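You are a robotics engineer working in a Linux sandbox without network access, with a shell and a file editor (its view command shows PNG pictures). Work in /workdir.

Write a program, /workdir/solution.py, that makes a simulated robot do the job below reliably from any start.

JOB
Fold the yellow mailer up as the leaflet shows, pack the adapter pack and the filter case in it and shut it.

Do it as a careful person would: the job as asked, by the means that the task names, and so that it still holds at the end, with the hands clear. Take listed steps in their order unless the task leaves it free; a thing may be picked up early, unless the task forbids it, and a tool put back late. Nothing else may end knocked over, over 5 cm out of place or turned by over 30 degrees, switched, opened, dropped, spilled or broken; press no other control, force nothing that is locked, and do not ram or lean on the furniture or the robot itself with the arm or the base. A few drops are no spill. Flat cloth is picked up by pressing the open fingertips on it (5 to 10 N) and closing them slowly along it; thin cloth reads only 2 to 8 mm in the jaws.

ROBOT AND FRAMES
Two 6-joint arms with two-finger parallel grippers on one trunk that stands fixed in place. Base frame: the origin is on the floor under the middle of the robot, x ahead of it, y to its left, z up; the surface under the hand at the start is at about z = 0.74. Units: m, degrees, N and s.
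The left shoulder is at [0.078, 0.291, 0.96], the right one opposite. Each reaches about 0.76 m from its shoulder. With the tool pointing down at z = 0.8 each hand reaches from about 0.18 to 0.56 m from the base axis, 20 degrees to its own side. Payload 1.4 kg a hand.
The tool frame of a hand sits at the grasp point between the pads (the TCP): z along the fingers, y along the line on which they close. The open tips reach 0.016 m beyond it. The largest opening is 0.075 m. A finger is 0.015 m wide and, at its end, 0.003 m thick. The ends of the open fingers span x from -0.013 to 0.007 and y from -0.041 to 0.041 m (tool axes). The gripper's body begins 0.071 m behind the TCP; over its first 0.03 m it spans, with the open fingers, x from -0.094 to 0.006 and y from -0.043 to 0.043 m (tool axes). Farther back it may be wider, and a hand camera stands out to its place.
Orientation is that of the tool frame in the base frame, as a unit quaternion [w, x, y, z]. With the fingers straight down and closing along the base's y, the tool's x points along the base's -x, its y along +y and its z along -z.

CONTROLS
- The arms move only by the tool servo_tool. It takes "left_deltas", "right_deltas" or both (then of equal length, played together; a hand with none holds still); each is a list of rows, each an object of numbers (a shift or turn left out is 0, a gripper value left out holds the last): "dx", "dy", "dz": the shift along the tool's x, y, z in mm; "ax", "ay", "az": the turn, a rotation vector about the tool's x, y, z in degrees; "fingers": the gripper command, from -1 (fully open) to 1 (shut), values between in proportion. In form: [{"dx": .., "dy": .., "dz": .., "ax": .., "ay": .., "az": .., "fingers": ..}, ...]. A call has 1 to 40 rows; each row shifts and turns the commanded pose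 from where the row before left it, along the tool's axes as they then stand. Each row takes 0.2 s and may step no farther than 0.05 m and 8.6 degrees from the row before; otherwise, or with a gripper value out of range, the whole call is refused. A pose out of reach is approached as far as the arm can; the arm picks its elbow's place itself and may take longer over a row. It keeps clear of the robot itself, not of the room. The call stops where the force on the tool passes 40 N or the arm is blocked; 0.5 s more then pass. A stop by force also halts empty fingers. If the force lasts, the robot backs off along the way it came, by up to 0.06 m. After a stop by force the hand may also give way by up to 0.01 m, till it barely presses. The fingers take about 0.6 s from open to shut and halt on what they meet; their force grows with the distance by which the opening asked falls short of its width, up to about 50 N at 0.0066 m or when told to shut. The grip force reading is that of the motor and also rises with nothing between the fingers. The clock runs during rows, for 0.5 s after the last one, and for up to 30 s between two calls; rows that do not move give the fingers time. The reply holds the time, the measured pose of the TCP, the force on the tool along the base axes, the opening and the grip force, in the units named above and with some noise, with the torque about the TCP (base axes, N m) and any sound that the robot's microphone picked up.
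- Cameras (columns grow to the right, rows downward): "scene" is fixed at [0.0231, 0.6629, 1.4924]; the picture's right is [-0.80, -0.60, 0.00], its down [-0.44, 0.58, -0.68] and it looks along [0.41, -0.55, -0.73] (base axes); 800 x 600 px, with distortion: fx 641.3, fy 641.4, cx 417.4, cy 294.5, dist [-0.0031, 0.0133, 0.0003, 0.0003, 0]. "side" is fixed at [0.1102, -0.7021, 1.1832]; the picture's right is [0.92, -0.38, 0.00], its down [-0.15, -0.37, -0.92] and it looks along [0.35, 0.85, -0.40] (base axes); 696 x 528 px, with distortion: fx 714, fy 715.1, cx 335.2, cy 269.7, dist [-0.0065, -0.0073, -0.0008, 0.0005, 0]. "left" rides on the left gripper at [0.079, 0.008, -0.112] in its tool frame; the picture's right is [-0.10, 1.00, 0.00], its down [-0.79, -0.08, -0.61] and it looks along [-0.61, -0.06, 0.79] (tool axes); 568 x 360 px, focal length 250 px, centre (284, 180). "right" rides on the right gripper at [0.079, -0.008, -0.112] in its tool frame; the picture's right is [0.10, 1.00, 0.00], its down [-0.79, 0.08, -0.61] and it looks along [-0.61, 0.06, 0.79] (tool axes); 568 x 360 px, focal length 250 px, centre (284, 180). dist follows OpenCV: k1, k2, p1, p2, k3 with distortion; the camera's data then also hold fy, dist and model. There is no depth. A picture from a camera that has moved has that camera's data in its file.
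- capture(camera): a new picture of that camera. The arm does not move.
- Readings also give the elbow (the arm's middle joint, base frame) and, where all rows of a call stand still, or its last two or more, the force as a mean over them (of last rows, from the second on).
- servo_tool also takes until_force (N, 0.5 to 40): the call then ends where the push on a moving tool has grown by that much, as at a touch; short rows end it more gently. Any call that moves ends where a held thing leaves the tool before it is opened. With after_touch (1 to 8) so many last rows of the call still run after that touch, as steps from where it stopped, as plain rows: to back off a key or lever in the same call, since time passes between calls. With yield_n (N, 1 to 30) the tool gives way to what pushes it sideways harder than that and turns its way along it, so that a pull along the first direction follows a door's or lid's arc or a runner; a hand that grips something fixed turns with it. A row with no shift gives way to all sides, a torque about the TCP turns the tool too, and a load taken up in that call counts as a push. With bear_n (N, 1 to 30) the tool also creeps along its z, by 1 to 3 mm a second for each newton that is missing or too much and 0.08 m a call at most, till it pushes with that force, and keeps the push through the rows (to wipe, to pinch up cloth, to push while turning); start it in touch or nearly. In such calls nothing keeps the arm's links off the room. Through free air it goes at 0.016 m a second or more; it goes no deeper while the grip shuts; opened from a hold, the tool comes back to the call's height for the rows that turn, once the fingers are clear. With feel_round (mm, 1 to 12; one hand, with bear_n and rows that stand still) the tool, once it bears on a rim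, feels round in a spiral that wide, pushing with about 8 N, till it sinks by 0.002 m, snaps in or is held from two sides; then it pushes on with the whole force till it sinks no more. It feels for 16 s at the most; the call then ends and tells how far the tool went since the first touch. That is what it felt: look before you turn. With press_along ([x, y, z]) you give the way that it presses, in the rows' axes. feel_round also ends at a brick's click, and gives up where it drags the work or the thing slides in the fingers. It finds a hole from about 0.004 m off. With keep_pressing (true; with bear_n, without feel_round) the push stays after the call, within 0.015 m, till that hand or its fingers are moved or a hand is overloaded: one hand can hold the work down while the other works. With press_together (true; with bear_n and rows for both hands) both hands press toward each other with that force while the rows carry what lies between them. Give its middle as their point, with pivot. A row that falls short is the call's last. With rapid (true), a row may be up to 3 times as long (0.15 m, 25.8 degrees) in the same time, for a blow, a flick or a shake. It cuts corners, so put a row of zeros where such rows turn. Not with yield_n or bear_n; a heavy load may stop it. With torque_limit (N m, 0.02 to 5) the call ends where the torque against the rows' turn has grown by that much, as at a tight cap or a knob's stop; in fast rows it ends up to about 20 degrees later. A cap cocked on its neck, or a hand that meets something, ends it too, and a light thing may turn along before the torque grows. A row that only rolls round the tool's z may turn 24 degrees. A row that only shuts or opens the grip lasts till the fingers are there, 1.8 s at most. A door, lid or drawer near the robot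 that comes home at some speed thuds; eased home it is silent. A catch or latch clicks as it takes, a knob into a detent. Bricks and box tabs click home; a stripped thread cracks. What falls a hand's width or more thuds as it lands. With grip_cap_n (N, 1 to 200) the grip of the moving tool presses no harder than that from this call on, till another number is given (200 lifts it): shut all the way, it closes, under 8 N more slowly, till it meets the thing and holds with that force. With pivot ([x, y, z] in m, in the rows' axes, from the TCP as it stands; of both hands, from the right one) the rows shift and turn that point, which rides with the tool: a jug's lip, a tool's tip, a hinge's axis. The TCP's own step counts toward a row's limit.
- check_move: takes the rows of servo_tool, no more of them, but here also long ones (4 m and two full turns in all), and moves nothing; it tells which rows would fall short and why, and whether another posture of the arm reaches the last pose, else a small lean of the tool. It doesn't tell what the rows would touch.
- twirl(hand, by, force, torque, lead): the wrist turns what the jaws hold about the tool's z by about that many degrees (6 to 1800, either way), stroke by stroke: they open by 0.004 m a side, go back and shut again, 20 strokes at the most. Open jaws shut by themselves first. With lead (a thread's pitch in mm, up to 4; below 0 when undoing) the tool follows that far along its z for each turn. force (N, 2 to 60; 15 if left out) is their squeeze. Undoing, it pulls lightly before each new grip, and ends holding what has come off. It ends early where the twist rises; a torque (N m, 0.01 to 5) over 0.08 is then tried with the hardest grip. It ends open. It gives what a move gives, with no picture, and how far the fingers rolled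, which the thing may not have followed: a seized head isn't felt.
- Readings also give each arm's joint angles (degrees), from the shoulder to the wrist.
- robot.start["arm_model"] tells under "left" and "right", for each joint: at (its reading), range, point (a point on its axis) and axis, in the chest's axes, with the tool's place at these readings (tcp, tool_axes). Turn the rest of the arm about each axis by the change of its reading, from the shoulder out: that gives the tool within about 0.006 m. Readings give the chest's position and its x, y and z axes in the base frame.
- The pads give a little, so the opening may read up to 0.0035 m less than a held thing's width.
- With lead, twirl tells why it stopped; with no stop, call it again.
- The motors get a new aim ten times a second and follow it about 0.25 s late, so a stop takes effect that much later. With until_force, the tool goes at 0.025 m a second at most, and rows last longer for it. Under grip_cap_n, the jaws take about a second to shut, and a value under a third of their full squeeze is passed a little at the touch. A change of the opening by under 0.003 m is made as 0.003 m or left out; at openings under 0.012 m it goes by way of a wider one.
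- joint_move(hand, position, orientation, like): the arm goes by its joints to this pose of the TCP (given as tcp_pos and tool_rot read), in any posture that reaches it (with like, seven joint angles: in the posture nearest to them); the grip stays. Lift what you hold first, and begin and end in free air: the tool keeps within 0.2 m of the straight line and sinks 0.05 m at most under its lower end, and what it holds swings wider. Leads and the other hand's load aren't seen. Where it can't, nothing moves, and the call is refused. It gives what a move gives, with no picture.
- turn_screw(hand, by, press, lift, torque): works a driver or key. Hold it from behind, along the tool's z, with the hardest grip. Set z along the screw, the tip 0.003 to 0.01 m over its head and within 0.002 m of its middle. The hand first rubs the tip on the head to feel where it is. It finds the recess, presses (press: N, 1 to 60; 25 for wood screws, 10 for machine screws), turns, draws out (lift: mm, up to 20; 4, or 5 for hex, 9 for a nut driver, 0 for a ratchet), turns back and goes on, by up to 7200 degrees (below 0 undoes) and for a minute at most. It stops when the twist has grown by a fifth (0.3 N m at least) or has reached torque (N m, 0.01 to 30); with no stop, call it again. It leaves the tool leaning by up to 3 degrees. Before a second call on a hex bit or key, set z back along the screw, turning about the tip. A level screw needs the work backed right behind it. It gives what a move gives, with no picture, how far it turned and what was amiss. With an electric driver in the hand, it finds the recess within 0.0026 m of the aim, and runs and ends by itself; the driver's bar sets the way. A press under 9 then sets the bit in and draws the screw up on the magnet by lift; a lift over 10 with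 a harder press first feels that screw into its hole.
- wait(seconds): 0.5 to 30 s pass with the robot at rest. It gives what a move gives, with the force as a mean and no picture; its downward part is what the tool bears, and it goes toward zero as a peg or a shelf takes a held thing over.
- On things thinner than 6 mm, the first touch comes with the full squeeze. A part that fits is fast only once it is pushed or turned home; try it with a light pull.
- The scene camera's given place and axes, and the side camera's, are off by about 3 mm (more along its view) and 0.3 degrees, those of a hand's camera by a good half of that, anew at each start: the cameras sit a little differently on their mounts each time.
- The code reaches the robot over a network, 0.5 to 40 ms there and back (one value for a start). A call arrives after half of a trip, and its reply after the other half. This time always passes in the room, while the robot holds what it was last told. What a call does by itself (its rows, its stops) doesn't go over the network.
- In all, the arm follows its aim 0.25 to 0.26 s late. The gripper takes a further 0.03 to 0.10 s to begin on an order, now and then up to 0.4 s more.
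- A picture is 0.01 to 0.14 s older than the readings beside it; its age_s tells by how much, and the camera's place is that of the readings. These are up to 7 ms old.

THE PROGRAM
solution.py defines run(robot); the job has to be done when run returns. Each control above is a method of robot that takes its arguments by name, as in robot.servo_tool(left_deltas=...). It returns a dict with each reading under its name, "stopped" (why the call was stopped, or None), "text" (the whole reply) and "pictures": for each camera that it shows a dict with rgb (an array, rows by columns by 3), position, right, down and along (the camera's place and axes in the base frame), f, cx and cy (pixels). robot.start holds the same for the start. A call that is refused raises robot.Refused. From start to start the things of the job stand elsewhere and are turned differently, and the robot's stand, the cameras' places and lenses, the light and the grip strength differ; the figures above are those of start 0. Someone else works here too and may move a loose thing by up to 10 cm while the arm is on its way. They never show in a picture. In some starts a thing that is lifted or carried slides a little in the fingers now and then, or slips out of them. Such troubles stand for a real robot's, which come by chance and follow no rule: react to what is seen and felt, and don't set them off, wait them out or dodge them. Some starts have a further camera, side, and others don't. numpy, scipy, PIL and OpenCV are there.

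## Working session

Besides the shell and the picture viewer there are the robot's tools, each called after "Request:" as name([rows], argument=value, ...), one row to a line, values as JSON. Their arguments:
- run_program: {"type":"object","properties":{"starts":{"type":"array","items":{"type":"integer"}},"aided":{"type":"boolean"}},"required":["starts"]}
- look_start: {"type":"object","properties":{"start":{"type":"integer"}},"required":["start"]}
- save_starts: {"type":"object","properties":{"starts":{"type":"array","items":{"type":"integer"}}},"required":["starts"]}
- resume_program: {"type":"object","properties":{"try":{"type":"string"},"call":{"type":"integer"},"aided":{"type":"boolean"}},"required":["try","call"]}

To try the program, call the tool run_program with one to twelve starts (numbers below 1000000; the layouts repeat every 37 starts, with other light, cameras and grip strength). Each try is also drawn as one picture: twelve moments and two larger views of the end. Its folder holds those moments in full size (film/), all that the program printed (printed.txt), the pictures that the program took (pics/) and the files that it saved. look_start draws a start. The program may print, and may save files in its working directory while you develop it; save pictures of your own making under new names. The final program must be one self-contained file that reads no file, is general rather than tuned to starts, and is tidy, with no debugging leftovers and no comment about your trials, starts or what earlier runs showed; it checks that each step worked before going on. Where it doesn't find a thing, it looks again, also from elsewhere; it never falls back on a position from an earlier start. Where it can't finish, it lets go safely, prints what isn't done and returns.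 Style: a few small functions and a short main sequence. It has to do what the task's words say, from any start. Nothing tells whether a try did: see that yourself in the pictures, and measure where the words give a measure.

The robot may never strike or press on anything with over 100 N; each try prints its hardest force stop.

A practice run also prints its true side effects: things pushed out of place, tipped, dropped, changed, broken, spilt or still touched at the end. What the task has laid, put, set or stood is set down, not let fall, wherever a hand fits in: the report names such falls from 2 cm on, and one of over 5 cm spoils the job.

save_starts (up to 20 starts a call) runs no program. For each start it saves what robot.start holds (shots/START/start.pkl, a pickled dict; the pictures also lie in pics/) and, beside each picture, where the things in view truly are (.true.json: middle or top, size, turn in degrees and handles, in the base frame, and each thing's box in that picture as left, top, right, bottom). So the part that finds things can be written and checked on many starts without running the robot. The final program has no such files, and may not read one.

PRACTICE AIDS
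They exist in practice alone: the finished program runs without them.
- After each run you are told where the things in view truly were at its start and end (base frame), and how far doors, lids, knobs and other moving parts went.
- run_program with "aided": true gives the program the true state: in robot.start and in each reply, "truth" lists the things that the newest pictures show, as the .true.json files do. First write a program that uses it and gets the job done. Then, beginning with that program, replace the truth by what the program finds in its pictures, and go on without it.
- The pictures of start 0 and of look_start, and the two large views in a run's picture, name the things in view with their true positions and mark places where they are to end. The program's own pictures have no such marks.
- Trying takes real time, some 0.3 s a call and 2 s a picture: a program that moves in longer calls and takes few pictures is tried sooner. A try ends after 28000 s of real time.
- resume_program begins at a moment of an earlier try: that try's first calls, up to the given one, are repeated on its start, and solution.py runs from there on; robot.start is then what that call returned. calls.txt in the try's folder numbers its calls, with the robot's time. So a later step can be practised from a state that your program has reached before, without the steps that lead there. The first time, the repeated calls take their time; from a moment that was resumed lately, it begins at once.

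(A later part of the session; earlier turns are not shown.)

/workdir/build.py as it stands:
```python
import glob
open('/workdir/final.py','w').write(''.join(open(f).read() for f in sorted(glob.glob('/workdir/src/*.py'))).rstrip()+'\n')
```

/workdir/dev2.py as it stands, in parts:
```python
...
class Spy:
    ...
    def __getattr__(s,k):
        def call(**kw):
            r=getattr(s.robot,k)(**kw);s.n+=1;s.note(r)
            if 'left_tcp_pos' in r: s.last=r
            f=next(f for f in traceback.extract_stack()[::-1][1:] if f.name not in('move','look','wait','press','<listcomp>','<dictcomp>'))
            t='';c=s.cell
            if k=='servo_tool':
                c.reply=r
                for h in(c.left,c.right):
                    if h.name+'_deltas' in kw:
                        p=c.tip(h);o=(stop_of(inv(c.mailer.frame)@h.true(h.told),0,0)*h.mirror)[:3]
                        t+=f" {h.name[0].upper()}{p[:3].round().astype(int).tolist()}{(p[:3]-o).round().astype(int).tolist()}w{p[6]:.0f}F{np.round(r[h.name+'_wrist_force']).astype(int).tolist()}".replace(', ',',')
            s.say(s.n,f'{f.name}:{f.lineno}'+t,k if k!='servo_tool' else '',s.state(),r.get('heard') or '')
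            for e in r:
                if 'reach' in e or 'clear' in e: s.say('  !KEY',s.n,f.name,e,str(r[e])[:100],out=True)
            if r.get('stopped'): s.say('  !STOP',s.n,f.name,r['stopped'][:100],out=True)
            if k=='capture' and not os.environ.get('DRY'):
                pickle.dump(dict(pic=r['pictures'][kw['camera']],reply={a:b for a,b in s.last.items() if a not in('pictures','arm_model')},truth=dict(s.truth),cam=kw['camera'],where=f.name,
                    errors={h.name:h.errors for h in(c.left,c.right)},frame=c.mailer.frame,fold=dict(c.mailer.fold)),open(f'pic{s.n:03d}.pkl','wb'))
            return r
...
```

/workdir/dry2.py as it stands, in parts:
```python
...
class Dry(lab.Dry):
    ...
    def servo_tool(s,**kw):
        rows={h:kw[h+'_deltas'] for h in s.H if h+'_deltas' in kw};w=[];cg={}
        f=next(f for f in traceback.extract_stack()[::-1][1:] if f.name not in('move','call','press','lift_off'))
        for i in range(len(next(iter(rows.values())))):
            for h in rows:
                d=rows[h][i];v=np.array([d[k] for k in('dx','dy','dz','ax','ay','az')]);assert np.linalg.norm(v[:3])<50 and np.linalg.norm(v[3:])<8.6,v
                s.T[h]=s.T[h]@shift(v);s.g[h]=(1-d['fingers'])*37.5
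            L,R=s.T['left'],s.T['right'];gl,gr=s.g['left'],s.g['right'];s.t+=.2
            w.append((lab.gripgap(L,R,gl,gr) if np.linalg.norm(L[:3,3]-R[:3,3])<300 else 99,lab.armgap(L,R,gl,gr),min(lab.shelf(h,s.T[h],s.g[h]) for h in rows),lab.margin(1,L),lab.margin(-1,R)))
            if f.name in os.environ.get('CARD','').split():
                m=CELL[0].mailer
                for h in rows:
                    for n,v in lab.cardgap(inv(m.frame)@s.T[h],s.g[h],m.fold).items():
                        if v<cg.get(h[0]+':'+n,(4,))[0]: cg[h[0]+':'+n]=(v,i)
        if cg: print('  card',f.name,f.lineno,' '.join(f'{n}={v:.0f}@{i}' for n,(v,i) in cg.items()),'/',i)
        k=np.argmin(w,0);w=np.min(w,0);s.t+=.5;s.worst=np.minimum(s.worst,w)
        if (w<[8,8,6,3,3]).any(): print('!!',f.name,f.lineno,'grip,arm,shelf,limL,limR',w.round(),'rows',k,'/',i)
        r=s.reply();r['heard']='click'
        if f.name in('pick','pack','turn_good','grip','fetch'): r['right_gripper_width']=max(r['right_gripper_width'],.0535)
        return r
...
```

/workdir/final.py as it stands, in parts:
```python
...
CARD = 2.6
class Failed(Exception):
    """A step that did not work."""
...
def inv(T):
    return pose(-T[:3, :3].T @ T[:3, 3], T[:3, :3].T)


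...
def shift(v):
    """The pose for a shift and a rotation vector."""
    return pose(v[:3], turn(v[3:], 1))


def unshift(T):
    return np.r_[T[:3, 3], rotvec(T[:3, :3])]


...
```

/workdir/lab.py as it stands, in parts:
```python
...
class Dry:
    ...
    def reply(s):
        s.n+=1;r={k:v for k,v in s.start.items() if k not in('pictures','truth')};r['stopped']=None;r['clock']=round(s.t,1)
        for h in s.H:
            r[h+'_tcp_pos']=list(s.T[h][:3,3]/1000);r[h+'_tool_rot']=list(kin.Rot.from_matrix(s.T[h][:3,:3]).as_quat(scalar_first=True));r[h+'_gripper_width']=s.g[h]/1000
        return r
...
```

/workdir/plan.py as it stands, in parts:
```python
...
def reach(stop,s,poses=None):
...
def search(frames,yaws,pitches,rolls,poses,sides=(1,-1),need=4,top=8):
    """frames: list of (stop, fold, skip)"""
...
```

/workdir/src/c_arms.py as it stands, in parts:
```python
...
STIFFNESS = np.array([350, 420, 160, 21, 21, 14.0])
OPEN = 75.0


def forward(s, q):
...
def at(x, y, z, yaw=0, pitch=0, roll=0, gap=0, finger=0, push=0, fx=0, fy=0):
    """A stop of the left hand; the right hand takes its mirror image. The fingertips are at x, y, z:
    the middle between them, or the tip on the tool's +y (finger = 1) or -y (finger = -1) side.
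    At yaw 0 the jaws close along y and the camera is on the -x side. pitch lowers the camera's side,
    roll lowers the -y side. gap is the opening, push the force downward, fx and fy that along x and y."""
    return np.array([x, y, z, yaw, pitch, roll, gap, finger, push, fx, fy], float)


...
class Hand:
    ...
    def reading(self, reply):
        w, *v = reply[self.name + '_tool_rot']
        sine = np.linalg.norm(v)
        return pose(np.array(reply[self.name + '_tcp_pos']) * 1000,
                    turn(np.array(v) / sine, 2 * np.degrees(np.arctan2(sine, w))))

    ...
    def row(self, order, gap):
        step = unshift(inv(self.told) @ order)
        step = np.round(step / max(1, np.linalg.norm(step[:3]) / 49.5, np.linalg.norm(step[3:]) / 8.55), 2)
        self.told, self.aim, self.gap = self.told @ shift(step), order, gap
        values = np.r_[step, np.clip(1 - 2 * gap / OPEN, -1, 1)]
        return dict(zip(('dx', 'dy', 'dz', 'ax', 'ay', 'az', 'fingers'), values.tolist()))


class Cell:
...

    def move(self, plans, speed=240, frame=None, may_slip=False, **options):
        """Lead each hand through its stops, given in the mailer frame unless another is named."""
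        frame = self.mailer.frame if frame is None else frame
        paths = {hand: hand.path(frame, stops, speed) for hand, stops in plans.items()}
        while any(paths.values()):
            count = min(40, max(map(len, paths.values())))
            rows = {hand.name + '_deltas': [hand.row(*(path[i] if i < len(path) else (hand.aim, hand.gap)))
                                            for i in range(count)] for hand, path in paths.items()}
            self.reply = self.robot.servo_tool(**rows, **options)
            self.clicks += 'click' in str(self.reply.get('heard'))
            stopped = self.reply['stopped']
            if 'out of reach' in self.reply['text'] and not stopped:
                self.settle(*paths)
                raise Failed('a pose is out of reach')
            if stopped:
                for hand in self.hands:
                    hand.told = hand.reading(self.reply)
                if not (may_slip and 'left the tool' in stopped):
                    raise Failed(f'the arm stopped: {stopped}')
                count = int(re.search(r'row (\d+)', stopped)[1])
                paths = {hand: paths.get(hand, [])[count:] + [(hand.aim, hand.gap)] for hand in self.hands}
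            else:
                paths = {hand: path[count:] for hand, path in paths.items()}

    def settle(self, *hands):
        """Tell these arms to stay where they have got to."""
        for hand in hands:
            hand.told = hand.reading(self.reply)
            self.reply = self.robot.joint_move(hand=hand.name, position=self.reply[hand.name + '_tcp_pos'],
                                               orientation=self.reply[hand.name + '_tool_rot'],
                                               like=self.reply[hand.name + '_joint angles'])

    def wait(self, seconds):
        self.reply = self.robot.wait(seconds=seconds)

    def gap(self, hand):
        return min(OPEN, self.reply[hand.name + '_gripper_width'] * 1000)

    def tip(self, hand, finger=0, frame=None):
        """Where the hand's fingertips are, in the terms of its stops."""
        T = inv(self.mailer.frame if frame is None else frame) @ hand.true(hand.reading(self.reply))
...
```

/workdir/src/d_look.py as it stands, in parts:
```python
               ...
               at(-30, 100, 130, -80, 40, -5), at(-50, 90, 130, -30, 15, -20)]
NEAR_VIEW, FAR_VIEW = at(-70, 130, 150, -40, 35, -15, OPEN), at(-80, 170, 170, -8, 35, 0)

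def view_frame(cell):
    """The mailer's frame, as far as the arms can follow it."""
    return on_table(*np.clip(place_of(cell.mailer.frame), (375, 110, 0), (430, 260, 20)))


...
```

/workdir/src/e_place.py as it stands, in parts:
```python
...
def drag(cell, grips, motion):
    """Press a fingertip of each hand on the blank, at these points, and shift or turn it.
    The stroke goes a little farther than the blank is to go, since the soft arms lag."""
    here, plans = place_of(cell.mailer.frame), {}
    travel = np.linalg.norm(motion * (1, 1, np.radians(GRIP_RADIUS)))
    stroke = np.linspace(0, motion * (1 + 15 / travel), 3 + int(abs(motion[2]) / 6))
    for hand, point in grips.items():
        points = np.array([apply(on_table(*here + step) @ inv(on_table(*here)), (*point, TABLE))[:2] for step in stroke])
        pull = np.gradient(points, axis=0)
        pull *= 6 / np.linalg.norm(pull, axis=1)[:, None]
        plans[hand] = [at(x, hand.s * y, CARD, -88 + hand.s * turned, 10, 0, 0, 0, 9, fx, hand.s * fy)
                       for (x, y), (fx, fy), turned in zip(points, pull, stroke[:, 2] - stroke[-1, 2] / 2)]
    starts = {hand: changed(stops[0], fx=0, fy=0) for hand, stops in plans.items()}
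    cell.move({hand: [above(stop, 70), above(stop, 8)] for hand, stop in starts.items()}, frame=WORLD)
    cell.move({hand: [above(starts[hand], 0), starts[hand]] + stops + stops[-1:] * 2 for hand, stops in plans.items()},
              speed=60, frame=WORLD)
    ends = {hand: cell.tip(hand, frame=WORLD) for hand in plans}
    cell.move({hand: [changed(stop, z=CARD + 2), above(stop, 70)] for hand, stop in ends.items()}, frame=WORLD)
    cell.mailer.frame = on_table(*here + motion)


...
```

Request:
run_program(starts=[4,6,22,8], aided=true)

```text
start 4: the program ran to its end; ended at 65 s after 52 calls; force stops 0; side effects: none; picture: runs/072_start4/film.png
truly, at the start (base frame, m): yellow mailer middle [0.317, 0.136, 0.741], turned -151.0 degrees; adapter pack middle [0.286, -0.217, 0.753], turned 14.0 degrees; yellow mailer inside top [0.319, 0.133, 0.743], turned -151.0 degrees; filter case middle [0.308, -0.305, 0.752], turned 14.0 degrees; goods tray middle [0.297, -0.261, 0.746], turned 14.0 degrees; yellow mailer right lid wing middle [0.316, -0.064, 0.741], turned to 0.0 degrees (shut 90.0, open 0.0); yellow mailer tuck flap middle [0.442, -0.085, 0.741], turned to -0.0 degrees (shut 90.0, open 0.0); yellow mailer back wall middle [0.36, 0.06, 0.741], turned to -0.0 degrees (shut 90.0, open 0.0); yellow mailer lid middle [0.402, -0.014, 0.741], turned to -0.0 degrees (shut 90.0, open 0.0); yellow mailer front wall middle [0.275, 0.212, 0.741], turned to 0.0 degrees (shut 90.0, open 0.0); yellow mailer right outer wall middle [0.214, 0.078, 0.741], turned to -0.0 degrees (shut 90.0, open 0.0); yellow mailer right back ear middle [0.264, 0.007, 0.741], turned to 0.0 degrees (shut 90.0, open 0.0); yellow mailer left outer wall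 middle [0.421, 0.194, 0.741], turned to -0.0 degrees (shut 90.0, open 0.0); yellow mailer right wall top middle [0.184, 0.061, 0.741], turned to 0.0 degrees (shut 90.0, open 0.0); yellow mailer right front ear middle [0.179, 0.157, 0.741], turned to -0.0 degrees (shut 90.0, open 0.0); yellow mailer left back ear middle [0.455, 0.115, 0.741], turned to 0.0 degrees (shut 90.0, open 0.0)
truly, at the end (base frame, m): yellow mailer middle [0.349, 0.137, 0.741], turned -152.0 degrees; adapter pack middle [0.286, -0.217, 0.753], turned 14.0 degrees; yellow mailer inside top [0.35, 0.133, 0.743], turned -152.0 degrees; filter case middle [0.308, -0.305, 0.752], turned 14.0 degrees; yellow mailer right back ear middle [0.292, 0.009, 0.742], turned to 0.0 degrees (shut 90.0, open 0.0); yellow mailer right outer wall middle [0.244, 0.081, 0.741], turned to 0.0 degrees (shut 90.0, open 0.0); yellow mailer back wall middle [0.39, 0.06, 0.741], turned to -0.0 degrees (shut 90.0, open 0.0); yellow mailer right wall top middle [0.214, 0.065, 0.742], turned to 0.0 degrees (shut 90.0, open 0.0); yellow mailer left front ear middle [0.405, 0.264, 0.742], turned to 0.0 degrees (shut 90.0, open 0.0); yellow mailer right lid wing middle [0.342, -0.063, 0.742], turned to 0.0 degrees (shut 90.0, open 0.0); yellow mailer front wall middle [0.308, 0.213, 0.742], turned to 0.1 degrees (shut 90.0, open 0.0); yellow mailer right inner wall middle [0.184, 0.049, 0.742], turned to 0.0 degrees (shut 90.0, open 0.0); yellow mailer left outer wall middle [0.454, 0.193, 0.742], turned to 0.0 degrees (shut 90.0, open 0.0); yellow mailer lid middle [0.43, -0.015, 0.742], turned to 0.0 degrees (shut 90.0, open 0.0); yellow mailer left wall top middle [0.483, 0.209, 0.742], turned to -0.0 degrees (shut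 90.0, open 0.0); yellow mailer right front ear middle [0.211, 0.16, 0.742], turned to 0.0 degrees (shut 90.0, open 0.0)
truly, parts that move: yellow mailer right lid wing turns from 90 (shut) to 0 (open) degrees: 0 at the start, 0 to 0 on the way, 0 at the end; yellow mailer tuck flap turns from 90 (shut) to 0 (open) degrees: -0 at the start, -0 to -0 on the way, -0 at the end; yellow mailer back wall turns from 90 (shut) to 0 (open) degrees: -0 at the start, -0 to -0 on the way, -0 at the end; yellow mailer lid turns from 90 (shut) to 0 (open) degrees: -0 at the start, -0 to -0 on the way, 0 at the end; yellow mailer front wall turns from 90 (shut) to 0 (open) degrees: 0 at the start, 0 to 0.1 on the way, 0.1 at the end; yellow mailer right outer wall turns from 90 (shut) to 0 (open) degrees: -0 at the start, -0 to -0 on the way, 0 at the end; yellow mailer right back ear turns from 90 (shut) to 0 (open) degrees: 0 at the start, 0 to 0 on the way, 0 at the end; yellow mailer left outer wall turns from 90 (shut) to 0 (open) degrees: -0 at the start, -0 to -0 on the way, 0 at the end
  solved 2.1 [5, 5] [316.4 138.  -60.5] [317. 136. -61.]
  !KEY 33 drag left hand out of reach, approached as far as the arm can row 11 (row 11: the arm would meet the other arm; short by 0.01 m and 7.0 degrees)
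slide the blank within reach: a pose is out of reach
  !KEY 36 back_off left hand out of reach, approached as far as the arm can row 4 (row 4: the arm would meet the other arm; short by 0.019 m and 0.0 degrees)
  !KEY 38 back_off left hand out of reach, approached as far as the arm can row 1 (row 1: the arm would meet the other arm; short by 0.021 m and 0.0 degrees)
  !KEY 40 back_off left hand out of reach, approached as far as the arm can row 1 (row 1: the arm would meet the other arm; short by 0.023 m and 0.0 degrees)
  !KEY 46 drag left hand out of reach, approached as far as the arm can row 10 (row 10: the arm would meet the other arm; short by 0.007 m and 5.0 degrees)
slide the blank within reach: a pose is out of reach
  !KEY 49 back_off left hand out of reach, approached as far as the arm can row 4 (row 4: the arm would meet the other arm; short by 0.022 m and 0.0 degrees)
  !KEY 51 back_off left hand out of reach, approached as far as the arm can row 1 (row 1: the arm would meet the other arm; short by 0.021 m and 0.0 degrees)
slide the blank within reach x3
ENDED Refused('it found no way there; nothing moved') ['job:90', 'lay_out:1359', 'achieve:97', 'achieve:1346', 'back_off:630', 'move:576', 'settle:592', 'call:45', 'call:67', '_answer:53']

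start 6: the program ran to its end; ended at 369 s after 172 calls; force stops 0; side effects: none; picture: runs/072_start6/film.png
truly, at the start (base frame, m): yellow mailer middle [0.401, 0.219, 0.741], turned -87.0 degrees; adapter pack middle [0.326, -0.053, 0.753], turned 76.0 degrees; yellow mailer inside top [0.405, 0.219, 0.743], turned -87.0 degrees; filter case middle [0.414, -0.075, 0.752], turned 76.0 degrees; yellow mailer front wall middle [0.314, 0.214, 0.741], turned to 0.0 degrees (shut 90.0, open 0.0); yellow mailer left front ear middle [0.309, 0.324, 0.741], turned to -0.0 degrees (shut 90.0, open 0.0); yellow mailer left outer wall middle [0.394, 0.338, 0.741], turned to -0.0 degrees (shut 90.0, open 0.0); yellow mailer right front ear middle [0.321, 0.105, 0.741], turned to -0.0 degrees (shut 90.0, open 0.0); yellow mailer left wall top middle [0.392, 0.372, 0.741], turned to 0.0 degrees (shut 90.0, open 0.0); yellow mailer left inner wall middle [0.391, 0.405, 0.741], turned to 0.0 degrees (shut 90.0, open 0.0); yellow mailer right outer wall middle [0.407, 0.1, 0.741], turned to -0.0 degrees (shut 90.0, open 0.0); yellow mailer back wall middle [0.488, 0.224, 0.741], turned to -0.0 degrees (shut 90.0, open 0.0); yellow mailer left back ear middle [0.48, 0.334, 0.741], turned to 0.0 degrees (shut 90.0, open 0.0); yellow mailer right wall top middle [0.409, 0.067, 0.741], turned to 0.0 degrees (shut 90.0, open 0.0); yellow mailer right back ear middle [0.492, 0.114, 0.741], turned to 0.0 degrees (shut 90.0, open 0.0); yellow mailer right inner wall middle [0.411, 0.033, 0.741], turned to 0.0 degrees (shut 90.0, open 0.0)
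truly, at the end (base frame, m): yellow mailer middle [0.394, 0.141, 0.741], turned -80.0 degrees; adapter pack middle [0.326, -0.053, 0.753], turned 76.0 degrees; yellow mailer inside top [0.398, 0.141, 0.743], turned -80.0 degrees; filter case middle [0.414, -0.075, 0.752], turned 76.0 degrees; yellow mailer left wall top middle [0.379, 0.225, 0.803], turned to 82.8 degrees (shut 90.0, open 0.0); yellow mailer left lid wing middle [0.433, 0.249, 0.858], turned to 0.3 degrees (shut 90.0, open 0.0); yellow mailer right wall top middle [0.409, 0.057, 0.803], turned to 83.0 degrees (shut 90.0, open 0.0); yellow mailer left front ear middle [0.348, 0.219, 0.771], turned to 89.5 degrees (shut 90.0, open 0.0); yellow mailer right lid wing middle [0.469, 0.053, 0.858], turned to 0.1 degrees (shut 90.0, open 0.0); yellow mailer left outer wall middle [0.378, 0.228, 0.772], turned to 89.6 degrees (shut 90.0, open 0.0); goods tray middle [0.37, -0.064, 0.746], turned 76.0 degrees; yellow mailer right front ear middle [0.378, 0.051, 0.771], turned to 89.5 degrees (shut 90.0, open 0.0); yellow mailer left inner wall middle [0.379, 0.221, 0.773], turned to 96.5 degrees (shut 90.0, open 0.0); yellow mailer right outer wall middle [0.41, 0.054, 0.772], turned to 89.6 degrees (shut 90.0, open 0.0); yellow mailer right inner wall middle [0.409, 0.061, 0.773], turned to 96.3 degrees (shut 90.0, open 0.0); yellow mailer left back ear middle [0.41, 0.23, 0.771], turned to 89.5 degrees (shut 90.0, open 0.0)
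truly, parts that move: yellow mailer front wall turns from 90 (shut) to 0 (open) degrees: 0 at the start, 0 to 143 on the way, 90.1 at the end; yellow mailer left front ear turns from 90 (shut) to 0 (open) degrees: -0 at the start, -18.6 to 142.4 on the way, 89.5 at the end; yellow mailer left outer wall turns from 90 (shut) to 0 (open) degrees: -0 at the start, -0.1 to 90.4 on the way, 89.6 at the end; yellow mailer right front ear turns from 90 (shut) to 0 (open) degrees: -0 at the start, -18.6 to 141.5 on the way, 89.5 at the end; yellow mailer left wall top turns from 90 (shut) to 0 (open) degrees: 0 at the start, -0.4 to 98.9 on the way, 82.8 at the end; yellow mailer left inner wall turns from 90 (shut) to 0 (open) degrees: 0 at the start, 0 to 109.8 on the way, 96.5 at the end; yellow mailer right outer wall turns from 90 (shut) to 0 (open) degrees: -0 at the start, -0.2 to 90.4 on the way, 89.6 at the end; yellow mailer back wall turns from 90 (shut) to 0 (open) degrees: -0 at the start, -0.2 to 154.8 on the way, 89.3 at the end
  solved 2.2 [5, 5] [400.6 215.4   2.8] [401. 219.   3.]
  solved 2.7 [5, 5] [401.4 217.5   9.2] [402. 219.   9.]
  !KEY 170 survey left hand out of reach, approached as far as the arm can row 11 (row 11: the arm would meet the robot's body; short by 0.009 m and 7.0 degrees)
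ENDED Failed('a pose is out of reach') ['job:90', 'pack_goods:1385', 'make_room:1353', 'achieve:97', 'achieve:1347', 'survey:721', 'move:577']

start 22: the program ran to its end; ended at 95 s after 67 calls; force stops 0; side effects: none; picture: runs/072_start22/film.png
truly, at the start (base frame, m): yellow mailer middle [0.467, 0.064, 0.741], turned -21.0 degrees; adapter pack middle [0.551, -0.239, 0.753], turned -69.0 degrees; yellow mailer inside top [0.468, 0.067, 0.743], turned -21.0 degrees; filter case middle [0.466, -0.271, 0.752], turned -69.0 degrees; goods tray middle [0.508, -0.255, 0.746], turned -69.0 degrees; yellow mailer front wall middle [0.436, -0.017, 0.741], turned to 0.0 degrees (shut 90.0, open 0.0); yellow mailer left front ear middle [0.334, 0.022, 0.741], turned to -0.0 degrees (shut 90.0, open 0.0); yellow mailer right front ear middle [0.539, -0.055, 0.741], turned to -0.0 degrees (shut 90.0, open 0.0); yellow mailer left lid wing middle [0.435, 0.261, 0.741], turned to 0.0 degrees (shut 90.0, open 0.0); yellow mailer tuck flap middle [0.556, 0.301, 0.741], turned to -0.0 degrees (shut 90.0, open 0.0); yellow mailer left outer wall middle [0.355, 0.106, 0.741], turned to -0.0 degrees (shut 90.0, open 0.0); yellow mailer right outer wall middle [0.578, 0.022, 0.741], turned to -0.0 degrees (shut 90.0, open 0.0); yellow mailer left back ear middle [0.394, 0.183, 0.741], turned to 0.0 degrees (shut 90.0, open 0.0); yellow mailer left wall top middle [0.324, 0.118, 0.741], turned to 0.0 degrees (shut 90.0, open 0.0); yellow mailer right wall top middle [0.61, 0.01, 0.741], turned to 0.0 degrees (shut 90.0, open 0.0); yellow mailer lid middle [0.528, 0.225, 0.741], turned to -0.0 degrees (shut 90.0, open 0.0)
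truly, at the end (base frame, m): yellow mailer middle [0.437, 0.096, 0.741], turned -23.0 degrees; adapter pack middle [0.551, -0.239, 0.753], turned -69.0 degrees; yellow mailer inside top [0.439, 0.1, 0.743], turned -23.0 degrees; filter case middle [0.466, -0.271, 0.752], turned -69.0 degrees; yellow mailer left back ear middle [0.369, 0.218, 0.742], turned to 0.0 degrees (shut 90.0, open 0.0); yellow mailer left outer wall middle [0.328, 0.142, 0.742], turned to 0.2 degrees (shut 90.0, open 0.0); yellow mailer left wall top middle [0.296, 0.155, 0.742], turned to -0.0 degrees (shut 90.0, open 0.0); yellow mailer back wall middle [0.471, 0.177, 0.742], turned to 0.0 degrees (shut 90.0, open 0.0); yellow mailer left inner wall middle [0.266, 0.168, 0.742], turned to -0.0 degrees (shut 90.0, open 0.0); yellow mailer right outer wall middle [0.547, 0.051, 0.742], turned to 0.0 degrees (shut 90.0, open 0.0); yellow mailer right front ear middle [0.506, -0.025, 0.742], turned to 0.0 degrees (shut 90.0, open 0.0); yellow mailer left lid wing middle [0.412, 0.295, 0.742], turned to -0.0 degrees (shut 90.0, open 0.0); yellow mailer left front ear middle [0.303, 0.06, 0.742], turned to 0.0 degrees (shut 90.0, open 0.0); yellow mailer right wall top middle [0.578, 0.037, 0.742], turned to 0.0 degrees (shut 90.0, open 0.0); yellow mailer lid middle [0.504, 0.256, 0.742], turned to -0.0 degrees (shut 90.0, open 0.0); yellow mailer front wall middle [0.404, 0.016, 0.742], turned to 0.1 degrees (shut 90.0, open 0.0)
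truly, parts that move: yellow mailer front wall turns from 90 (shut) to 0 (open) degrees: 0 at the start, 0 to 0.1 on the way, 0.1 at the end; yellow mailer left front ear turns from 90 (shut) to 0 (open) degrees: -0 at the start, -0 to -0 on the way, 0 at the end; yellow mailer right front ear turns from 90 (shut) to 0 (open) degrees: -0 at the start, -0 to -0 on the way, 0 at the end; yellow mailer left lid wing turns from 90 (shut) to 0 (open) degrees: 0 at the start, 0 to 0 on the way, -0 at the end; yellow mailer tuck flap turns from 90 (shut) to 0 (open) degrees: -0 at the start, -0 to -0 on the way, -0 at the end; yellow mailer left outer wall turns from 90 (shut) to 0 (open) degrees: -0 at the start, -0 to 0.2 on the way, 0.2 at the end; yellow mailer right outer wall turns from 90 (shut) to 0 (open) degrees: -0 at the start, -0 to -0 on the way, 0 at the end; yellow mailer left back ear turns from 90 (shut) to 0 (open) degrees: 0 at the start, 0 to 0 on the way, 0 at the end
  solved 1.6 [4, 5] [474.1  70.4  69.9] [467.  64.  69.]
  !KEY 33 drag right hand out of reach, approached as far as the arm can row 9 (row 9: the arm would meet the other arm; short by 0.01 m and 5.0 degrees)
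slide the blank within reach: a pose is out of reach
  !KEY 44 drag right hand out of reach, approached as far as the arm can row 13 (row 13: the arm would meet the other arm; short by 0.013 m and 7.0 degrees)
slide the blank within reach: a pose is out of reach
  !KEY 55 drag right hand out of reach, approached as far as the arm can row 13 (row 13: the arm would meet the other arm; short by 0.011 m and 6.0 degrees)
slide the blank within reach: a pose is out of reach
  !KEY 66 drag right hand out of reach, approached as far as the arm can row 13 (row 13: the arm would meet the other arm; short by 0.012 m and 6.0 degrees)
slide the blank within reach x5
ENDED Refused('it found no way there; nothing moved') ['job:90', 'lay_out:1359', 'achieve:97', 'achieve:1343', 'counted:96', 'move_blank:827', 'drag:810', 'move:576', 'settle:592', 'call:45', 'call:67', '_answer:53']

start 8: the program ran to its end; ended at 353 s after 167 calls; force stops 0; side effects: none; picture: runs/072_start8/film.png
truly, at the start (base frame, m): yellow mailer middle [0.346, 0.073, 0.741], turned -89.0 degrees; adapter pack middle [0.252, -0.227, 0.753], turned 44.0 degrees; yellow mailer inside top [0.35, 0.073, 0.743], turned -89.0 degrees; filter case middle [0.314, -0.291, 0.752], turned 44.0 degrees; goods tray middle [0.283, -0.259, 0.746], turned 44.0 degrees; yellow mailer right inner wall middle [0.35, -0.113, 0.741], turned to 0.0 degrees (shut 90.0, open 0.0); yellow mailer left inner wall middle [0.341, 0.259, 0.741], turned to 0.0 degrees (shut 90.0, open 0.0); yellow mailer right wall top middle [0.349, -0.08, 0.741], turned to 0.0 degrees (shut 90.0, open 0.0); yellow mailer right front ear middle [0.263, -0.039, 0.741], turned to -0.0 degrees (shut 90.0, open 0.0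); yellow mailer left wall top middle [0.342, 0.226, 0.741], turned to 0.0 degrees (shut 90.0, open 0.0); yellow mailer right outer wall middle [0.349, -0.046, 0.741], turned to -0.0 degrees (shut 90.0, open 0.0); yellow mailer left outer wall middle [0.343, 0.192, 0.741], turned to -0.0 degrees (shut 90.0, open 0.0); yellow mailer left front ear middle [0.257, 0.181, 0.741], turned to -0.0 degrees (shut 90.0, open 0.0); yellow mailer right back ear middle [0.434, -0.035, 0.741], turned to 0.0 degrees (shut 90.0, open 0.0); yellow mailer left back ear middle [0.429, 0.185, 0.741], turned to 0.0 degrees (shut 90.0, open 0.0); yellow mailer front wall middle [0.259, 0.071, 0.741], turned to 0.0 degrees (shut 90.0, open 0.0)
truly, at the end (base frame, m): yellow mailer middle [0.391, 0.135, 0.741], turned -80.0 degrees; adapter pack middle [0.252, -0.227, 0.753], turned 44.0 degrees; yellow mailer inside top [0.395, 0.136, 0.743], turned -80.0 degrees; filter case middle [0.314, -0.291, 0.752], turned 44.0 degrees; yellow mailer right front ear middle [0.374, 0.043, 0.771], turned to 82.4 degrees (shut 90.0, open 0.0); yellow mailer right lid wing middle [0.467, 0.047, 0.858], turned to 0.1 degrees (shut 90.0, open 0.0); yellow mailer right back ear middle [0.438, 0.054, 0.771], turned to 82.9 degrees (shut 90.0, open 0.0); yellow mailer right outer wall middle [0.411, 0.018, 0.742], turned to 0.1 degrees (shut 90.0, open 0.0); yellow mailer right wall top middle [0.417, -0.016, 0.742], turned to -0.3 degrees (shut 90.0, open 0.0); yellow mailer front wall middle [0.335, 0.126, 0.772], turned to 90.0 degrees (shut 90.0, open 0.0); yellow mailer right inner wall middle [0.422, -0.048, 0.742], turned to 0.3 degrees (shut 90.0, open 0.0); yellow mailer left wall top middle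 [0.377, 0.219, 0.803], turned to 81.8 degrees (shut 90.0, open 0.0); yellow mailer lid middle [0.45, 0.145, 0.857], turned to 0.2 degrees (shut 90.0, open 0.0); yellow mailer left lid wing middle [0.434, 0.243, 0.858], turned to 0.4 degrees (shut 90.0, open 0.0); yellow mailer left front ear middle [0.346, 0.214, 0.771], turned to 89.5 degrees (shut 90.0, open 0.0); yellow mailer tuck flap middle [0.453, 0.146, 0.939], turned to -0.5 degrees (shut 90.0, open 0.0)
truly, parts that move: yellow mailer right inner wall turns from 90 (shut) to 0 (open) degrees: 0 at the start, 0 to 0.6 on the way, 0.3 at the end; yellow mailer left inner wall turns from 90 (shut) to 0 (open) degrees: 0 at the start, 0 to 108.6 on the way, 97.4 at the end; yellow mailer right wall top turns from 90 (shut) to 0 (open) degrees: 0 at the start, -0.6 to 0.1 on the way, -0.3 at the end; yellow mailer right front ear turns from 90 (shut) to 0 (open) degrees: -0 at the start, -13.2 to 139 on the way, 82.4 at the end; yellow mailer left wall top turns from 90 (shut) to 0 (open) degrees: 0 at the start, -0.4 to 99.3 on the way, 81.8 at the end; yellow mailer right outer wall turns from 90 (shut) to 0 (open) degrees: -0 at the start, -0.1 to 0.8 on the way, 0.1 at the end; yellow mailer left outer wall turns from 90 (shut) to 0 (open) degrees: -0 at the start, -0 to 90.4 on the way, 89.6 at the end; yellow mailer left front ear turns from 90 (shut) to 0 (open) degrees: -0 at the start, -13.2 to 142.5 on the way, 89.5 at the end
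  solved 2.2 [5, 5] [349.5  75.1   1.4] [346.  73.   1.]
slide the blank within reach x3
  solved 1.6 [5, 5] [363.9 127.4   5.1] [360. 128.   5.]
  !STOP 156 roll_side stopped in row 7 (left hand): the held thing left the tool; the commanded pose is now the measured o
  !KEY 165 survey left hand out of reach, approached as far as the arm can row 2 (row 2: the arm would meet the robot's body; short by 0.004 m and 0.0 degrees)
ENDED Failed('a pose is out of reach') ['job:90', 'lock_sides:1379', 'achieve:97', 'achieve:1347', 'survey:721', 'move:577']
```

```bash
cd /workdir; grep -n "def armgap" -B22 -A22 lab.py | cut -c1-220; sed -n 27,40p runs/072_start4/log.txt | cut -c1-160; sed -n 28,46p runs/072_start22/log.txt | cut -c1-160; grep -A12 "ACT slide the blank" runs/072_start6/log.txt runs/072_start8/log.txt -h | grep "drag\|seen"; tail -n 14 runs/072_start8/log.txt | cut -c1-200
```

```text
1-"""development harness: resume, truth, dry runs, clearances, drawing"""
2-import os,sys,pickle,copy,time
3-import numpy as np,cv2
4-import core
5-from core import *
6-import kin,geo,caps as _c,lib0
7-from scipy.spatial import cKDTree
8-np.set_printoptions(precision=1,suppress=True,linewidth=200)
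9-_C,_SH=pickle.load(open('/workdir/caps.pkl','rb'))
10-SHORT={n:''.join(w[0] for w in n.split()) for n in NAMES[1:]};SHORT['lid']='lid'
11-LONG={v:k for k,v in SHORT.items()}
12-VIEW=at(-70,130,150,-40,35,-15)
13-def G(gap): return 1-gap/37.5
14-def caps(name,T,gap): return _c.place(np.array([kin.chain(name,joints(1 if name=='left' else -1,T))]),np.array([G(gap)]),_C)
15:def armgap(TL,TR,gl,gr):
16-    a,b=caps('left',TL,gl);c,d=caps('right',TR,gr)
17-    return (_c.segdist(a[:,:,None],b[:,:,None],c[:,None],d[:,None])-_C[:,7][:,None]-_C[:,7]).min()
18-def shelf(name,T,gap):
19-    a,b=caps(name,T,gap);t=np.linspace(0,1,9)[:,None];p=a[:,2:,None]+t*(b-a)[:,2:,None]
20-    dx=p[...,0]-_SH[0];dz=np.maximum(p[...,2]-_SH[2],_SH[1]-p[...,2])
21-    return ((np.hypot(np.maximum(dx,0),np.maximum(dz,0))+np.minimum(np.maximum(dx,dz),0)).min(-1)-_C[2:,7]).min()
22-def margin(s,T):
23-    try: q=joints(s,T)
24-    except Failed: return -99
25-    if q[2]<14.6: return -99
26-    return min((q-LIMITS[:,0]).min(),(LIMITS[:,1]-q).min())
27-_cl={}
28-def cloud(gap):
29-    k=round(gap)
30-    if k not in _cl: _cl[k]=geo.cloud(G(k))
31-    return _cl[k]
32-def gripgap(TL,TR,gl,gr):
33-    return cKDTree(apply(TL,cloud(gl))).query(apply(TR,cloud(gr))[::2],distance_upper_bound=99)[0].min()
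34-from scipy.ndimage import distance_transform_edt
35-_DT=[(distance_transform_edt(np.pad(LABELS!=i,80,constant_values=True))/2).astype(np.float32) for i in range(len(NAMES))]
36-def cardgap(T,gap,fold,skip=(),tipfree=14):
37-    """clearance of the gripper (pose in mailer frame) to each panel, leaving out the last mm of the fingers"""
ACT slide the blank within reach 1
26 park:618 R[321,157,199][-2,1,-1]w0F[1,0,-2]   
27 drag:810 L[-3,1,11][-3,1,1]w0F[-1,0,3]   
28 drag:811 L[15,37,3][-16,-17,1]w0F[-8,0,13]  M=(348,137,-62,0,0) 
29 drag:814 L[16,37,72][1,0,-1]w0F[-1,1,-1]  M=(349,137,-62,0,0) 
30 survey:721 L[-135,29,149][-2,0,-1]w75F[2,0,0] R[93,100,150][0,1,0]w75F[1,-1,1]   
31 survey:722 capture  
32 survey:722 capture  
  seen 0.84 0.92 [347.2 139.1 -61.8] [-1.8  2.1  0.2] 
ACT slide the blank within reach 2
33 drag:810 L[-69,67,82][-8,-6,72]w0F[-1,0,1] R[62,74,10][0,1,0]w0F[0,0,3]   
  !KEY 33 drag left hand out of reach, approached as far as the arm can row 11 (row 11: the arm would meet the other arm; short by 0.01 m and 7.0 degrees)
34 settle:592 joint_move  
35 settle:592 joint_move  
26 park:618 R[-370,-8,201][-1,0,1]w0F[2,2,-1]   
27 drag:810 L[-1,1,12][-1,1,1]w0F[4,-3,0]   
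28 drag:811 L[26,54,1][-11,-41,7]w0F[4,-5,13]  M=(438,96,67,0,0) 
29 drag:814 L[25,54,70][-1,0,-1]w0F[-4,1,-2]  M=(437,96,67,0,0) 
30 survey:721 L[53,142,149][1,0,-1]w75F[2,0,0] R[-147,25,149][-1,0,-1]w75F[-1,-1,0]   
31 survey:722 capture  
32 survey:722 capture  
  seen 0.86 0.91 [443.2 103.1  68. ] [6.2 7.1 1. ] 
ACT slide the blank within reach 2
33 drag:810 L[42,88,9][-1,3,-1]w0F[-1,0,1] R[-56,78,72][-14,-7,61]w0F[5,4,-1]   
  !KEY 33 drag right hand out of reach, approached as far as the arm can row 9 (row 9: the arm would meet the other arm; short by 0.01 m and 5.0 degrees)
34 settle:592 joint_move  
35 settle:592 joint_move  
36 back_off:630 L[48,98,199][0,0,-1]w20F[-1,0,-2]   
37 back_off:630 R[-69,88,202][0,1,2]w20F[4,3,2]   
38 survey:721 L[51,153,151][0,-1,1]w75F[0,0,0] R[-144,19,146][-2,-2,-4]w75F[-2,-1,-2]   
39 survey:722 capture  
40 survey:722 capture  
  seen 0.19 0.83 [455.  123.4  69.3] [18.  27.4  2.3] 
26 drag:810 L[1,95,9][1,0,-1]w0F[0,0,3] R[-2,96,10][-1,1,0]w0F[-3,-3,1]   
27 drag:811 L[-17,93,1][42,4,4]w0F[5,3,11] R[19,96,1][-18,5,3]w0F[-9,-7,10]  M=(403,219,9,0,0) 
28 drag:814 L[-16,93,71][1,0,-1]w0F[1,0,-3] R[18,96,70][-1,-1,-1]w0F[5,6,-1]  M=(402,219,9,0,0) 
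  seen 0.80 0.88 [402.6 215.9   9. ] [ 0.6 -3.1 -0. ] 
27 drag:810 L[0,0,12][0,0,2]w0F[0,1,3]   
28 drag:811 L[14,38,3][3,-27,5]w0F[-1,-5,17]  M=(355,94,1,0,0) 
29 drag:814 L[12,36,74][-2,-2,0]w0F[0,0,-3]  M=(355,95,1,0,0) 
  seen 0.85 0.89 [358.9  96.8   0.7] [ 3.9  1.8 -0.3] 
33 drag:810 L[0,93,13][1,-2,2]w0F[-1,1,2] R[3,94,10][2,-1,-1]w0F[0,0,1]   
34 drag:811 L[-18,93,2][40,0,4]w0F[7,2,12] R[27,93,2][-20,10,1]w0F[-6,-4,9]  M=(357,94,6,0,0) 
35 drag:814 L[-20,94,71][-1,0,-1]w0F[1,1,-2] R[26,93,69][0,1,-3]w0F[-2,-1,-1]  M=(356,94,6,0,0) 
  seen 0.82 0.89 [359.9  95.9   6.1] [3.9 1.9 0.1] 
40 drag:810 L[0,-2,11][0,-2,1]w0F[1,0,3]   
41 drag:811 L[9,54,3][9,-23,5]w0F[0,-6,10]  M=(360,127,5,0,0) 
42 drag:814 L[8,51,73][-1,-3,0]w0F[0,1,-3]  M=(360,128,5,0,0) 
  seen 0.86 0.89 [363.9 129.7   5. ] [3.9 1.7 0. ] 
156 roll_side:1054 L[4,75,43][11,-1,6]w27F[0,0,1]  lwt=99 liw=42 M=(392,133,9,0,0) 
  !STOP 156 roll_side stopped in row 7 (left hand): the held thing left the tool; the commanded pose is now the measured o
157 roll_side:1054 L[3,74,41][10,-1,4]w27F[-1,2,5] R[-57,34,25][10,-7,10]w2F[-2,-7,14]  liw=43 
158 roll_side:1055 L[4,75,18][4,0,1]w30F[-3,2,4]  liw=57 
159 roll_side:1057 L[5,86,20][5,-4,1]w8F[1,-4,2]  lwt=72 liw=109 M=(392,134,9,1,0) 
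160 roll_side:1059 L[2,87,14][26,-13,12]w10F[2,-1,8]  bw=88 lwt=81 liw=100 M=(392,134,9,0,0) click, click
161 fold_side:1073 L[0,84,15][0,-1,-2]w26F[0,1,0]  lwt=82 liw=97 M=(391,135,10,1,0) 
162 fold_side:1074 L[-25,147,106][0,0,1]w26F[4,-2,0]   
163 fold_side:1073 R[-59,35,26][-2,0,-3]w40F[-1,-1,-1]  M=(391,135,10,0,0) 
164 fold_side:1074 R[-57,90,96][0,0,-3]w40F[2,2,-2]   
165 survey:721 L[-75,168,169][5,-2,-1]w13F[2,0,1] R[-63,105,109][17,-65,-61]w33F[4,5,-1]   
  !KEY 165 survey left hand out of reach, approached as far as the arm can row 2 (row 2: the arm would meet the robot's body; short by 0.004 m and 0.0 degrees)
166 settle:592 joint_move  
167 settle:592 joint_move  
```

```bash
cd /workdir && python - <<'E'
def sub(f,a,b):
    s=open(f).read();assert s.count(a)==1,(f,a,s.count(a));open(f,'w').write(s.replace(a,b))
s=open('src/c_arms.py').read()
a=s.index('    def move(self');b=s.index('    def wait(self')
s=s[:a]+'''    def move(self, plans, speed=240, frame=None, may_slip=False, **options):
        """Lead each hand through its stops, given in the mailer frame unless another is named."""
        frame = self.mailer.frame if frame is None else frame
        paths = {hand: hand.path(frame, stops, speed) for hand, stops in plans.items()}
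        hitches = 0
        while any(paths.values()):
            count = min(40, max(map(len, paths.values())))
            done = self.send({hand: (path + [path[-1] if path else (hand.aim, hand.gap)] * count)[:count]
                              for hand, path in paths.items()}, options)
            stopped = self.reply['stopped']
            if stopped and not (may_slip and 'left the tool' in stopped):
                raise Failed(f'the arm stopped: {stopped}')
            paths = {hand: paths.get(hand, [])[done:] for hand in (self.hands if stopped else paths)}
            astray = [hand for hand, path in paths.items() if not path and abs(unshift(inv(hand.told) @ hand.aim)).max() > 1]
            if astray and hitches < 4:
                hitches += 1
                paths.update({hand: [(hand.aim, hand.gap)] for hand in astray})
        if any(abs(unshift(inv(hand.told) @ hand.aim)).max() > 10 for hand in plans):
            raise Failed('a pose is out of reach')

    def send(self, paths, options):
        """One call of rows. Keeps track of what each arm holds to afterwards, and gives the number of rows done."""
        told = {hand: [hand.told] for hand in paths}
        rows = {hand.name + '_deltas': [] for hand in paths}
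        for hand, path in paths.items():
            for order, gap in path:
                rows[hand.name + '_deltas'].append(hand.row(order, gap))
                told[hand].append(hand.told)
            done = len(path)
        self.reply = self.robot.servo_tool(**rows, **options)
        self.clicks += 'click' in str(self.reply.get('heard'))
        if self.reply['stopped']:
            for hand in self.hands:
                hand.told = hand.reading(self.reply)
            return int(re.search(r'row (\\d+)|$', self.reply['stopped'])[1] or done)
        shortfalls = {name: [float(v) for v in values] for name, *values in re.findall(SHORTFALL, self.reply['text'])}
        done = min([done] + [int(values[0]) for values in shortfalls.values()])
        for hand, poses in told.items():
            _, metres, degrees = shortfalls.get(hand.name, (0, 0, 0))
            step = unshift(inv(poses[done - 1]) @ poses[done])
            length = np.linalg.norm(step[:3]) + 2 * np.linalg.norm(step[3:]) + 1e-6
            hand.told = poses[done - 1] @ shift(step * max(1 - (1000 * metres + 2 * degrees) / length, 0))
        return done

'''+s[b:]
s=s.replace("OPEN = 75.0\n","OPEN = 75.0\nSHORTFALL = r'(left|right) hand out of reach.*?row (\\d+):.*?short by ([\\d.]+) m and ([\\d.]+) degrees'\n")
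open('src/c_arms.py','w').write(s)
sub('src/e_place.py',"""        plans[hand] = [at(x, hand.s * y, CARD, -88 + hand.s * turned, 10, 0, 0, 0, 9, fx, hand.s * fy)
                       for (x, y), (fx, fy), turned in zip(points, pull, stroke[:, 2] - stroke[-1, 2] / 2)]
""","""        plans[hand] = [at(x, hand.s * y, CARD, -65, 22, 0, 0, 0, 9, fx, hand.s * fy) for (x, y), (fx, fy) in zip(points, pull)]
""")
sub('src/e_place.py',"(1 + 15 / travel)","(1.1 + 15 / travel)")
sub('src/d_look.py',"at(-80, 170, 170, -8, 35, 0)","at(-55, 170, 170, -8, 35, 0)")
sub('src/d_look.py',"(375, 110, 0), (430, 260, 20)","(390, 110, 0), (430, 260, 12)")
sub('dev2.py',"not in('move','look'","not in('move','send','look'")
sub('dry2.py',"not in('move','call'","not in('move','send','call'")
sub('dry2.py',"if (w<[8,8,6,3,3]).any()","if (w<[8,float(os.environ.get('ARM',8)),6,3,3]).any()")
E
python build.py; grep -n "def reply" -A8 lab.py | cut -c1-250; (ARM=25 python dry2.py 4 25 22 > /tmp/d1.txt 2>&1 & ARM=25 python dry2.py 33 31 29 > /tmp/d2.txt 2>&1; wait); cat /tmp/d1.txt /tmp/d2.txt | grep -v "solved\|^slide\|drag 1\|box to" | cut -c1-110 | sed 's/grip,arm,shelf,limL,limR//'
```

```text
125:    def reply(s):
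126-        s.n+=1;r={k:v for k,v in s.start.items() if k not in('pictures','truth')};r['stopped']=None;r['clock']=round(s.t,1)
127-        for h in s.H:
128-            r[h+'_tcp_pos']=list(s.T[h][:3,3]/1000);r[h+'_tool_rot']=list(kin.Rot.from_matrix(s.T[h][:3,:3]).as_quat(scalar_first=True));r[h+'_gripper_width']=s.g[h]/1000
129-        return r
130-    def servo_tool(s,**kw):
131-        rows={h:kw[h+'_deltas'] for h in s.H if h+'_deltas' in kw};w=[];cg={}
132-        for i in range(len(next(iter(rows.values())))):
133-            for h in rows:
   drag 2 [345. 140. -61.] [345. 140.  -6.] gap 35
   drag 2 [345. 140.  -6.] [345. 140.  10.] gap 35
!! roll_side 1066  [13. 19. 33. 18. 61.] rows [6 6 3 2 0] / 6
!! roll_side 1067  [11. 11. 42. 30. 61.] rows [0 2 0 0 0] / 2
!! roll_side 1069  [21. 20. 44. 28. 61.] rows [0 0 1 1 0] / 4
!! fold_side 1085  [24. 23. 34. 28. 61.] rows [1 1 0 0 0] / 3
!! fold_side 1086  [24. 23. 30. 26. 61.] rows [0 0 4 4 0] / 4
!! roll_side 1066  [80. 24. 66. 29. 52.] rows [6 6 6 0 0] / 6
!! roll_side 1067  [74. 16. 68. 29. 65.] rows [2 2 0 0 0] / 2
!! roll_side 1069  [82. 25. 74. 29. 66.] rows [0 0 0 0 0] / 4
!! see_packed 1141  [36.  8. 97. 22. 61.] rows [14 14  0 14  0] / 16
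!! see_packed 1141  [36.  8. 97. 22. 61.] rows [14 14  0 14  0] / 16
!! see_packed 1141  [36.  8. 97. 22. 61.] rows [14 14  0 14  0] / 16
!! see_packed 1141  [36.  8. 97. 22. 61.] rows [14 14  0 14  0] / 16
dry 4 283 calls 542 s [11.2  8.3 23.8  6.   6. ]
   drag 2 [ 400.  303. -130.] [400. 303. -75.] gap 32
   drag 2 [400. 303. -75.] [400. 303. -20.] gap 33
   drag 2 [390. 230. -20.] [390. 230.  10.] gap 27
!! roll_side 1066  [10. 21. 31. 19. 45.] rows [6 6 3 4 0] / 6
!! roll_side 1067  [10. 25. 40. 23. 45.] rows [1 0 0 0 0] / 2
!! see_packed 1141  [37. 12. 97. 22. 60.] rows [14 14  0 14  0] / 16
!! see_packed 1141  [37. 12. 97. 22. 60.] rows [14 14  0 14  0] / 16
!! see_packed 1141  [37. 12. 97. 22. 60.] rows [14 14  0 14  0] / 16
!! see_packed 1141  [37. 12. 97. 22. 60.] rows [14 14  0 14  0] / 16
dry 25 282 calls 540 s [ 9.7 11.6 20.1  6.   6. ]
   drag 2 [435. 110.  69.] [435. 110.  14.] gap 39
!! roll_side 1066  [13. 20. 27. 15. 58.] rows [6 6 3 1 0] / 6
!! roll_side 1067  [12. 12. 39. 30. 58.] rows [0 2 0 0 0] / 2
!! roll_side 1069  [22. 21. 40. 28. 58.] rows [0 0 1 1 0] / 4
!! fold_side 1085  [24. 23. 31. 28. 58.] rows [1 1 0 0 0] / 3
!! fold_side 1086  [24. 23. 27. 25. 58.] rows [0 0 4 4 0] / 4
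!! roll_side 1066  [81. 24. 73. 29. 56.] rows [6 6 6 0 0] / 6
!! roll_side 1067  [75. 17. 77. 29. 68.] rows [1 1 0 0 0] / 1
!! see_packed 1141  [37. 11. 97. 21. 62.] rows [14 14  0 14  0] / 16
!! see_packed 1141  [37. 11. 97. 21. 62.] rows [14 14  0 14  0] / 16
!! see_packed 1141  [37. 11. 97. 21. 62.] rows [14 14  0 14  0] / 16
!! see_packed 1141  [37. 11. 97. 21. 62.] rows [14 14  0 14  0] / 16
dry 22 269 calls 523 s [11.5 10.6  6.8  6.   6. ]
   drag 2 [345. 140.  71.] [345. 140.  16.] gap 28
   drag 2 [345. 140.  16.] [345. 140.  10.] gap 19
!! roll_side 1066  [13. 19. 33. 18. 61.] rows [6 6 3 2 0] / 6
!! roll_side 1067  [11. 11. 42. 30. 61.] rows [0 2 0 0 0] / 2
!! roll_side 1069  [21. 20. 44. 28. 61.] rows [0 0 1 1 0] / 4
!! fold_side 1085  [24. 23. 34. 28. 61.] rows [1 1 0 0 0] / 3
!! fold_side 1086  [24. 23. 30. 26. 61.] rows [0 0 4 4 0] / 4
!! roll_side 1066  [80. 24. 66. 29. 52.] rows [6 6 6 0 0] / 6
!! roll_side 1067  [74. 16. 68. 29. 65.] rows [2 2 0 0 0] / 2
!! roll_side 1069  [82. 25. 74. 29. 66.] rows [0 0 0 0 0] / 4
!! see_packed 1141  [36.  8. 97. 22. 61.] rows [14 14  0 14  0] / 16
!! see_packed 1141  [36.  8. 97. 22. 61.] rows [14 14  0 14  0] / 16
!! see_packed 1141  [36.  8. 97. 22. 61.] rows [14 14  0 14  0] / 16
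!! see_packed 1141  [36.  8. 97. 22. 61.] rows [14 14  0 14  0] / 16
dry 33 276 calls 535 s [11.2  8.3  9.1  6.   6. ]
   drag 2 [345. 260.  34.] [345. 260.  10.] gap 18
!! roll_side 1066  [10. 20. 34. 22. 21.] rows [6 6 3 5 0] / 6
!! roll_side 1067  [ 9. 23. 43. 23. 21.] rows [1 0 0 0 0] / 2
!! see_packed 1141  [37. 12. 97. 22. 60.] rows [14 14  0 14  0] / 16
!! see_packed 1141  [37. 12. 97. 22. 60.] rows [14 14  0 14  0] / 16
!! see_packed 1141  [37. 12. 97. 22. 60.] rows [14 14  0 14  0] / 16
!! see_packed 1141  [37. 12. 97. 22. 60.] rows [14 14  0 14  0] / 16
dry 31 277 calls 536 s [ 9.2 11.6 22.2  5.9  6. ]
   drag 2 [435. 215.  72.] [435. 215.  17.] gap 33
   drag 2 [435. 215.  17.] [435. 215.  10.] gap 34
!! roll_side 1066  [12. 22. 33. 18. 55.] rows [6 6 3 3 0] / 6
!! roll_side 1067  [11. 18. 42. 25. 55.] rows [1 2 0 0 0] / 2
!! roll_side 1067  [73. 22. 70. 25. 64.] rows [1 1 0 0 0] / 1
!! see_packed 1141  [37. 12. 97. 22. 60.] rows [14 14  0 14  0] / 16
!! see_packed 1141  [37. 12. 97. 22. 60.] rows [14 14  0 14  0] / 16
!! see_packed 1141  [37. 12. 97. 22. 60.] rows [14 14  0 14  0] / 16
!! see_packed 1141  [37. 12. 97. 22. 60.] rows [14 14  0 14  0] / 16
dry 29 283 calls 542 s [10.7 11.6 22.8  6.   6. ]
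```

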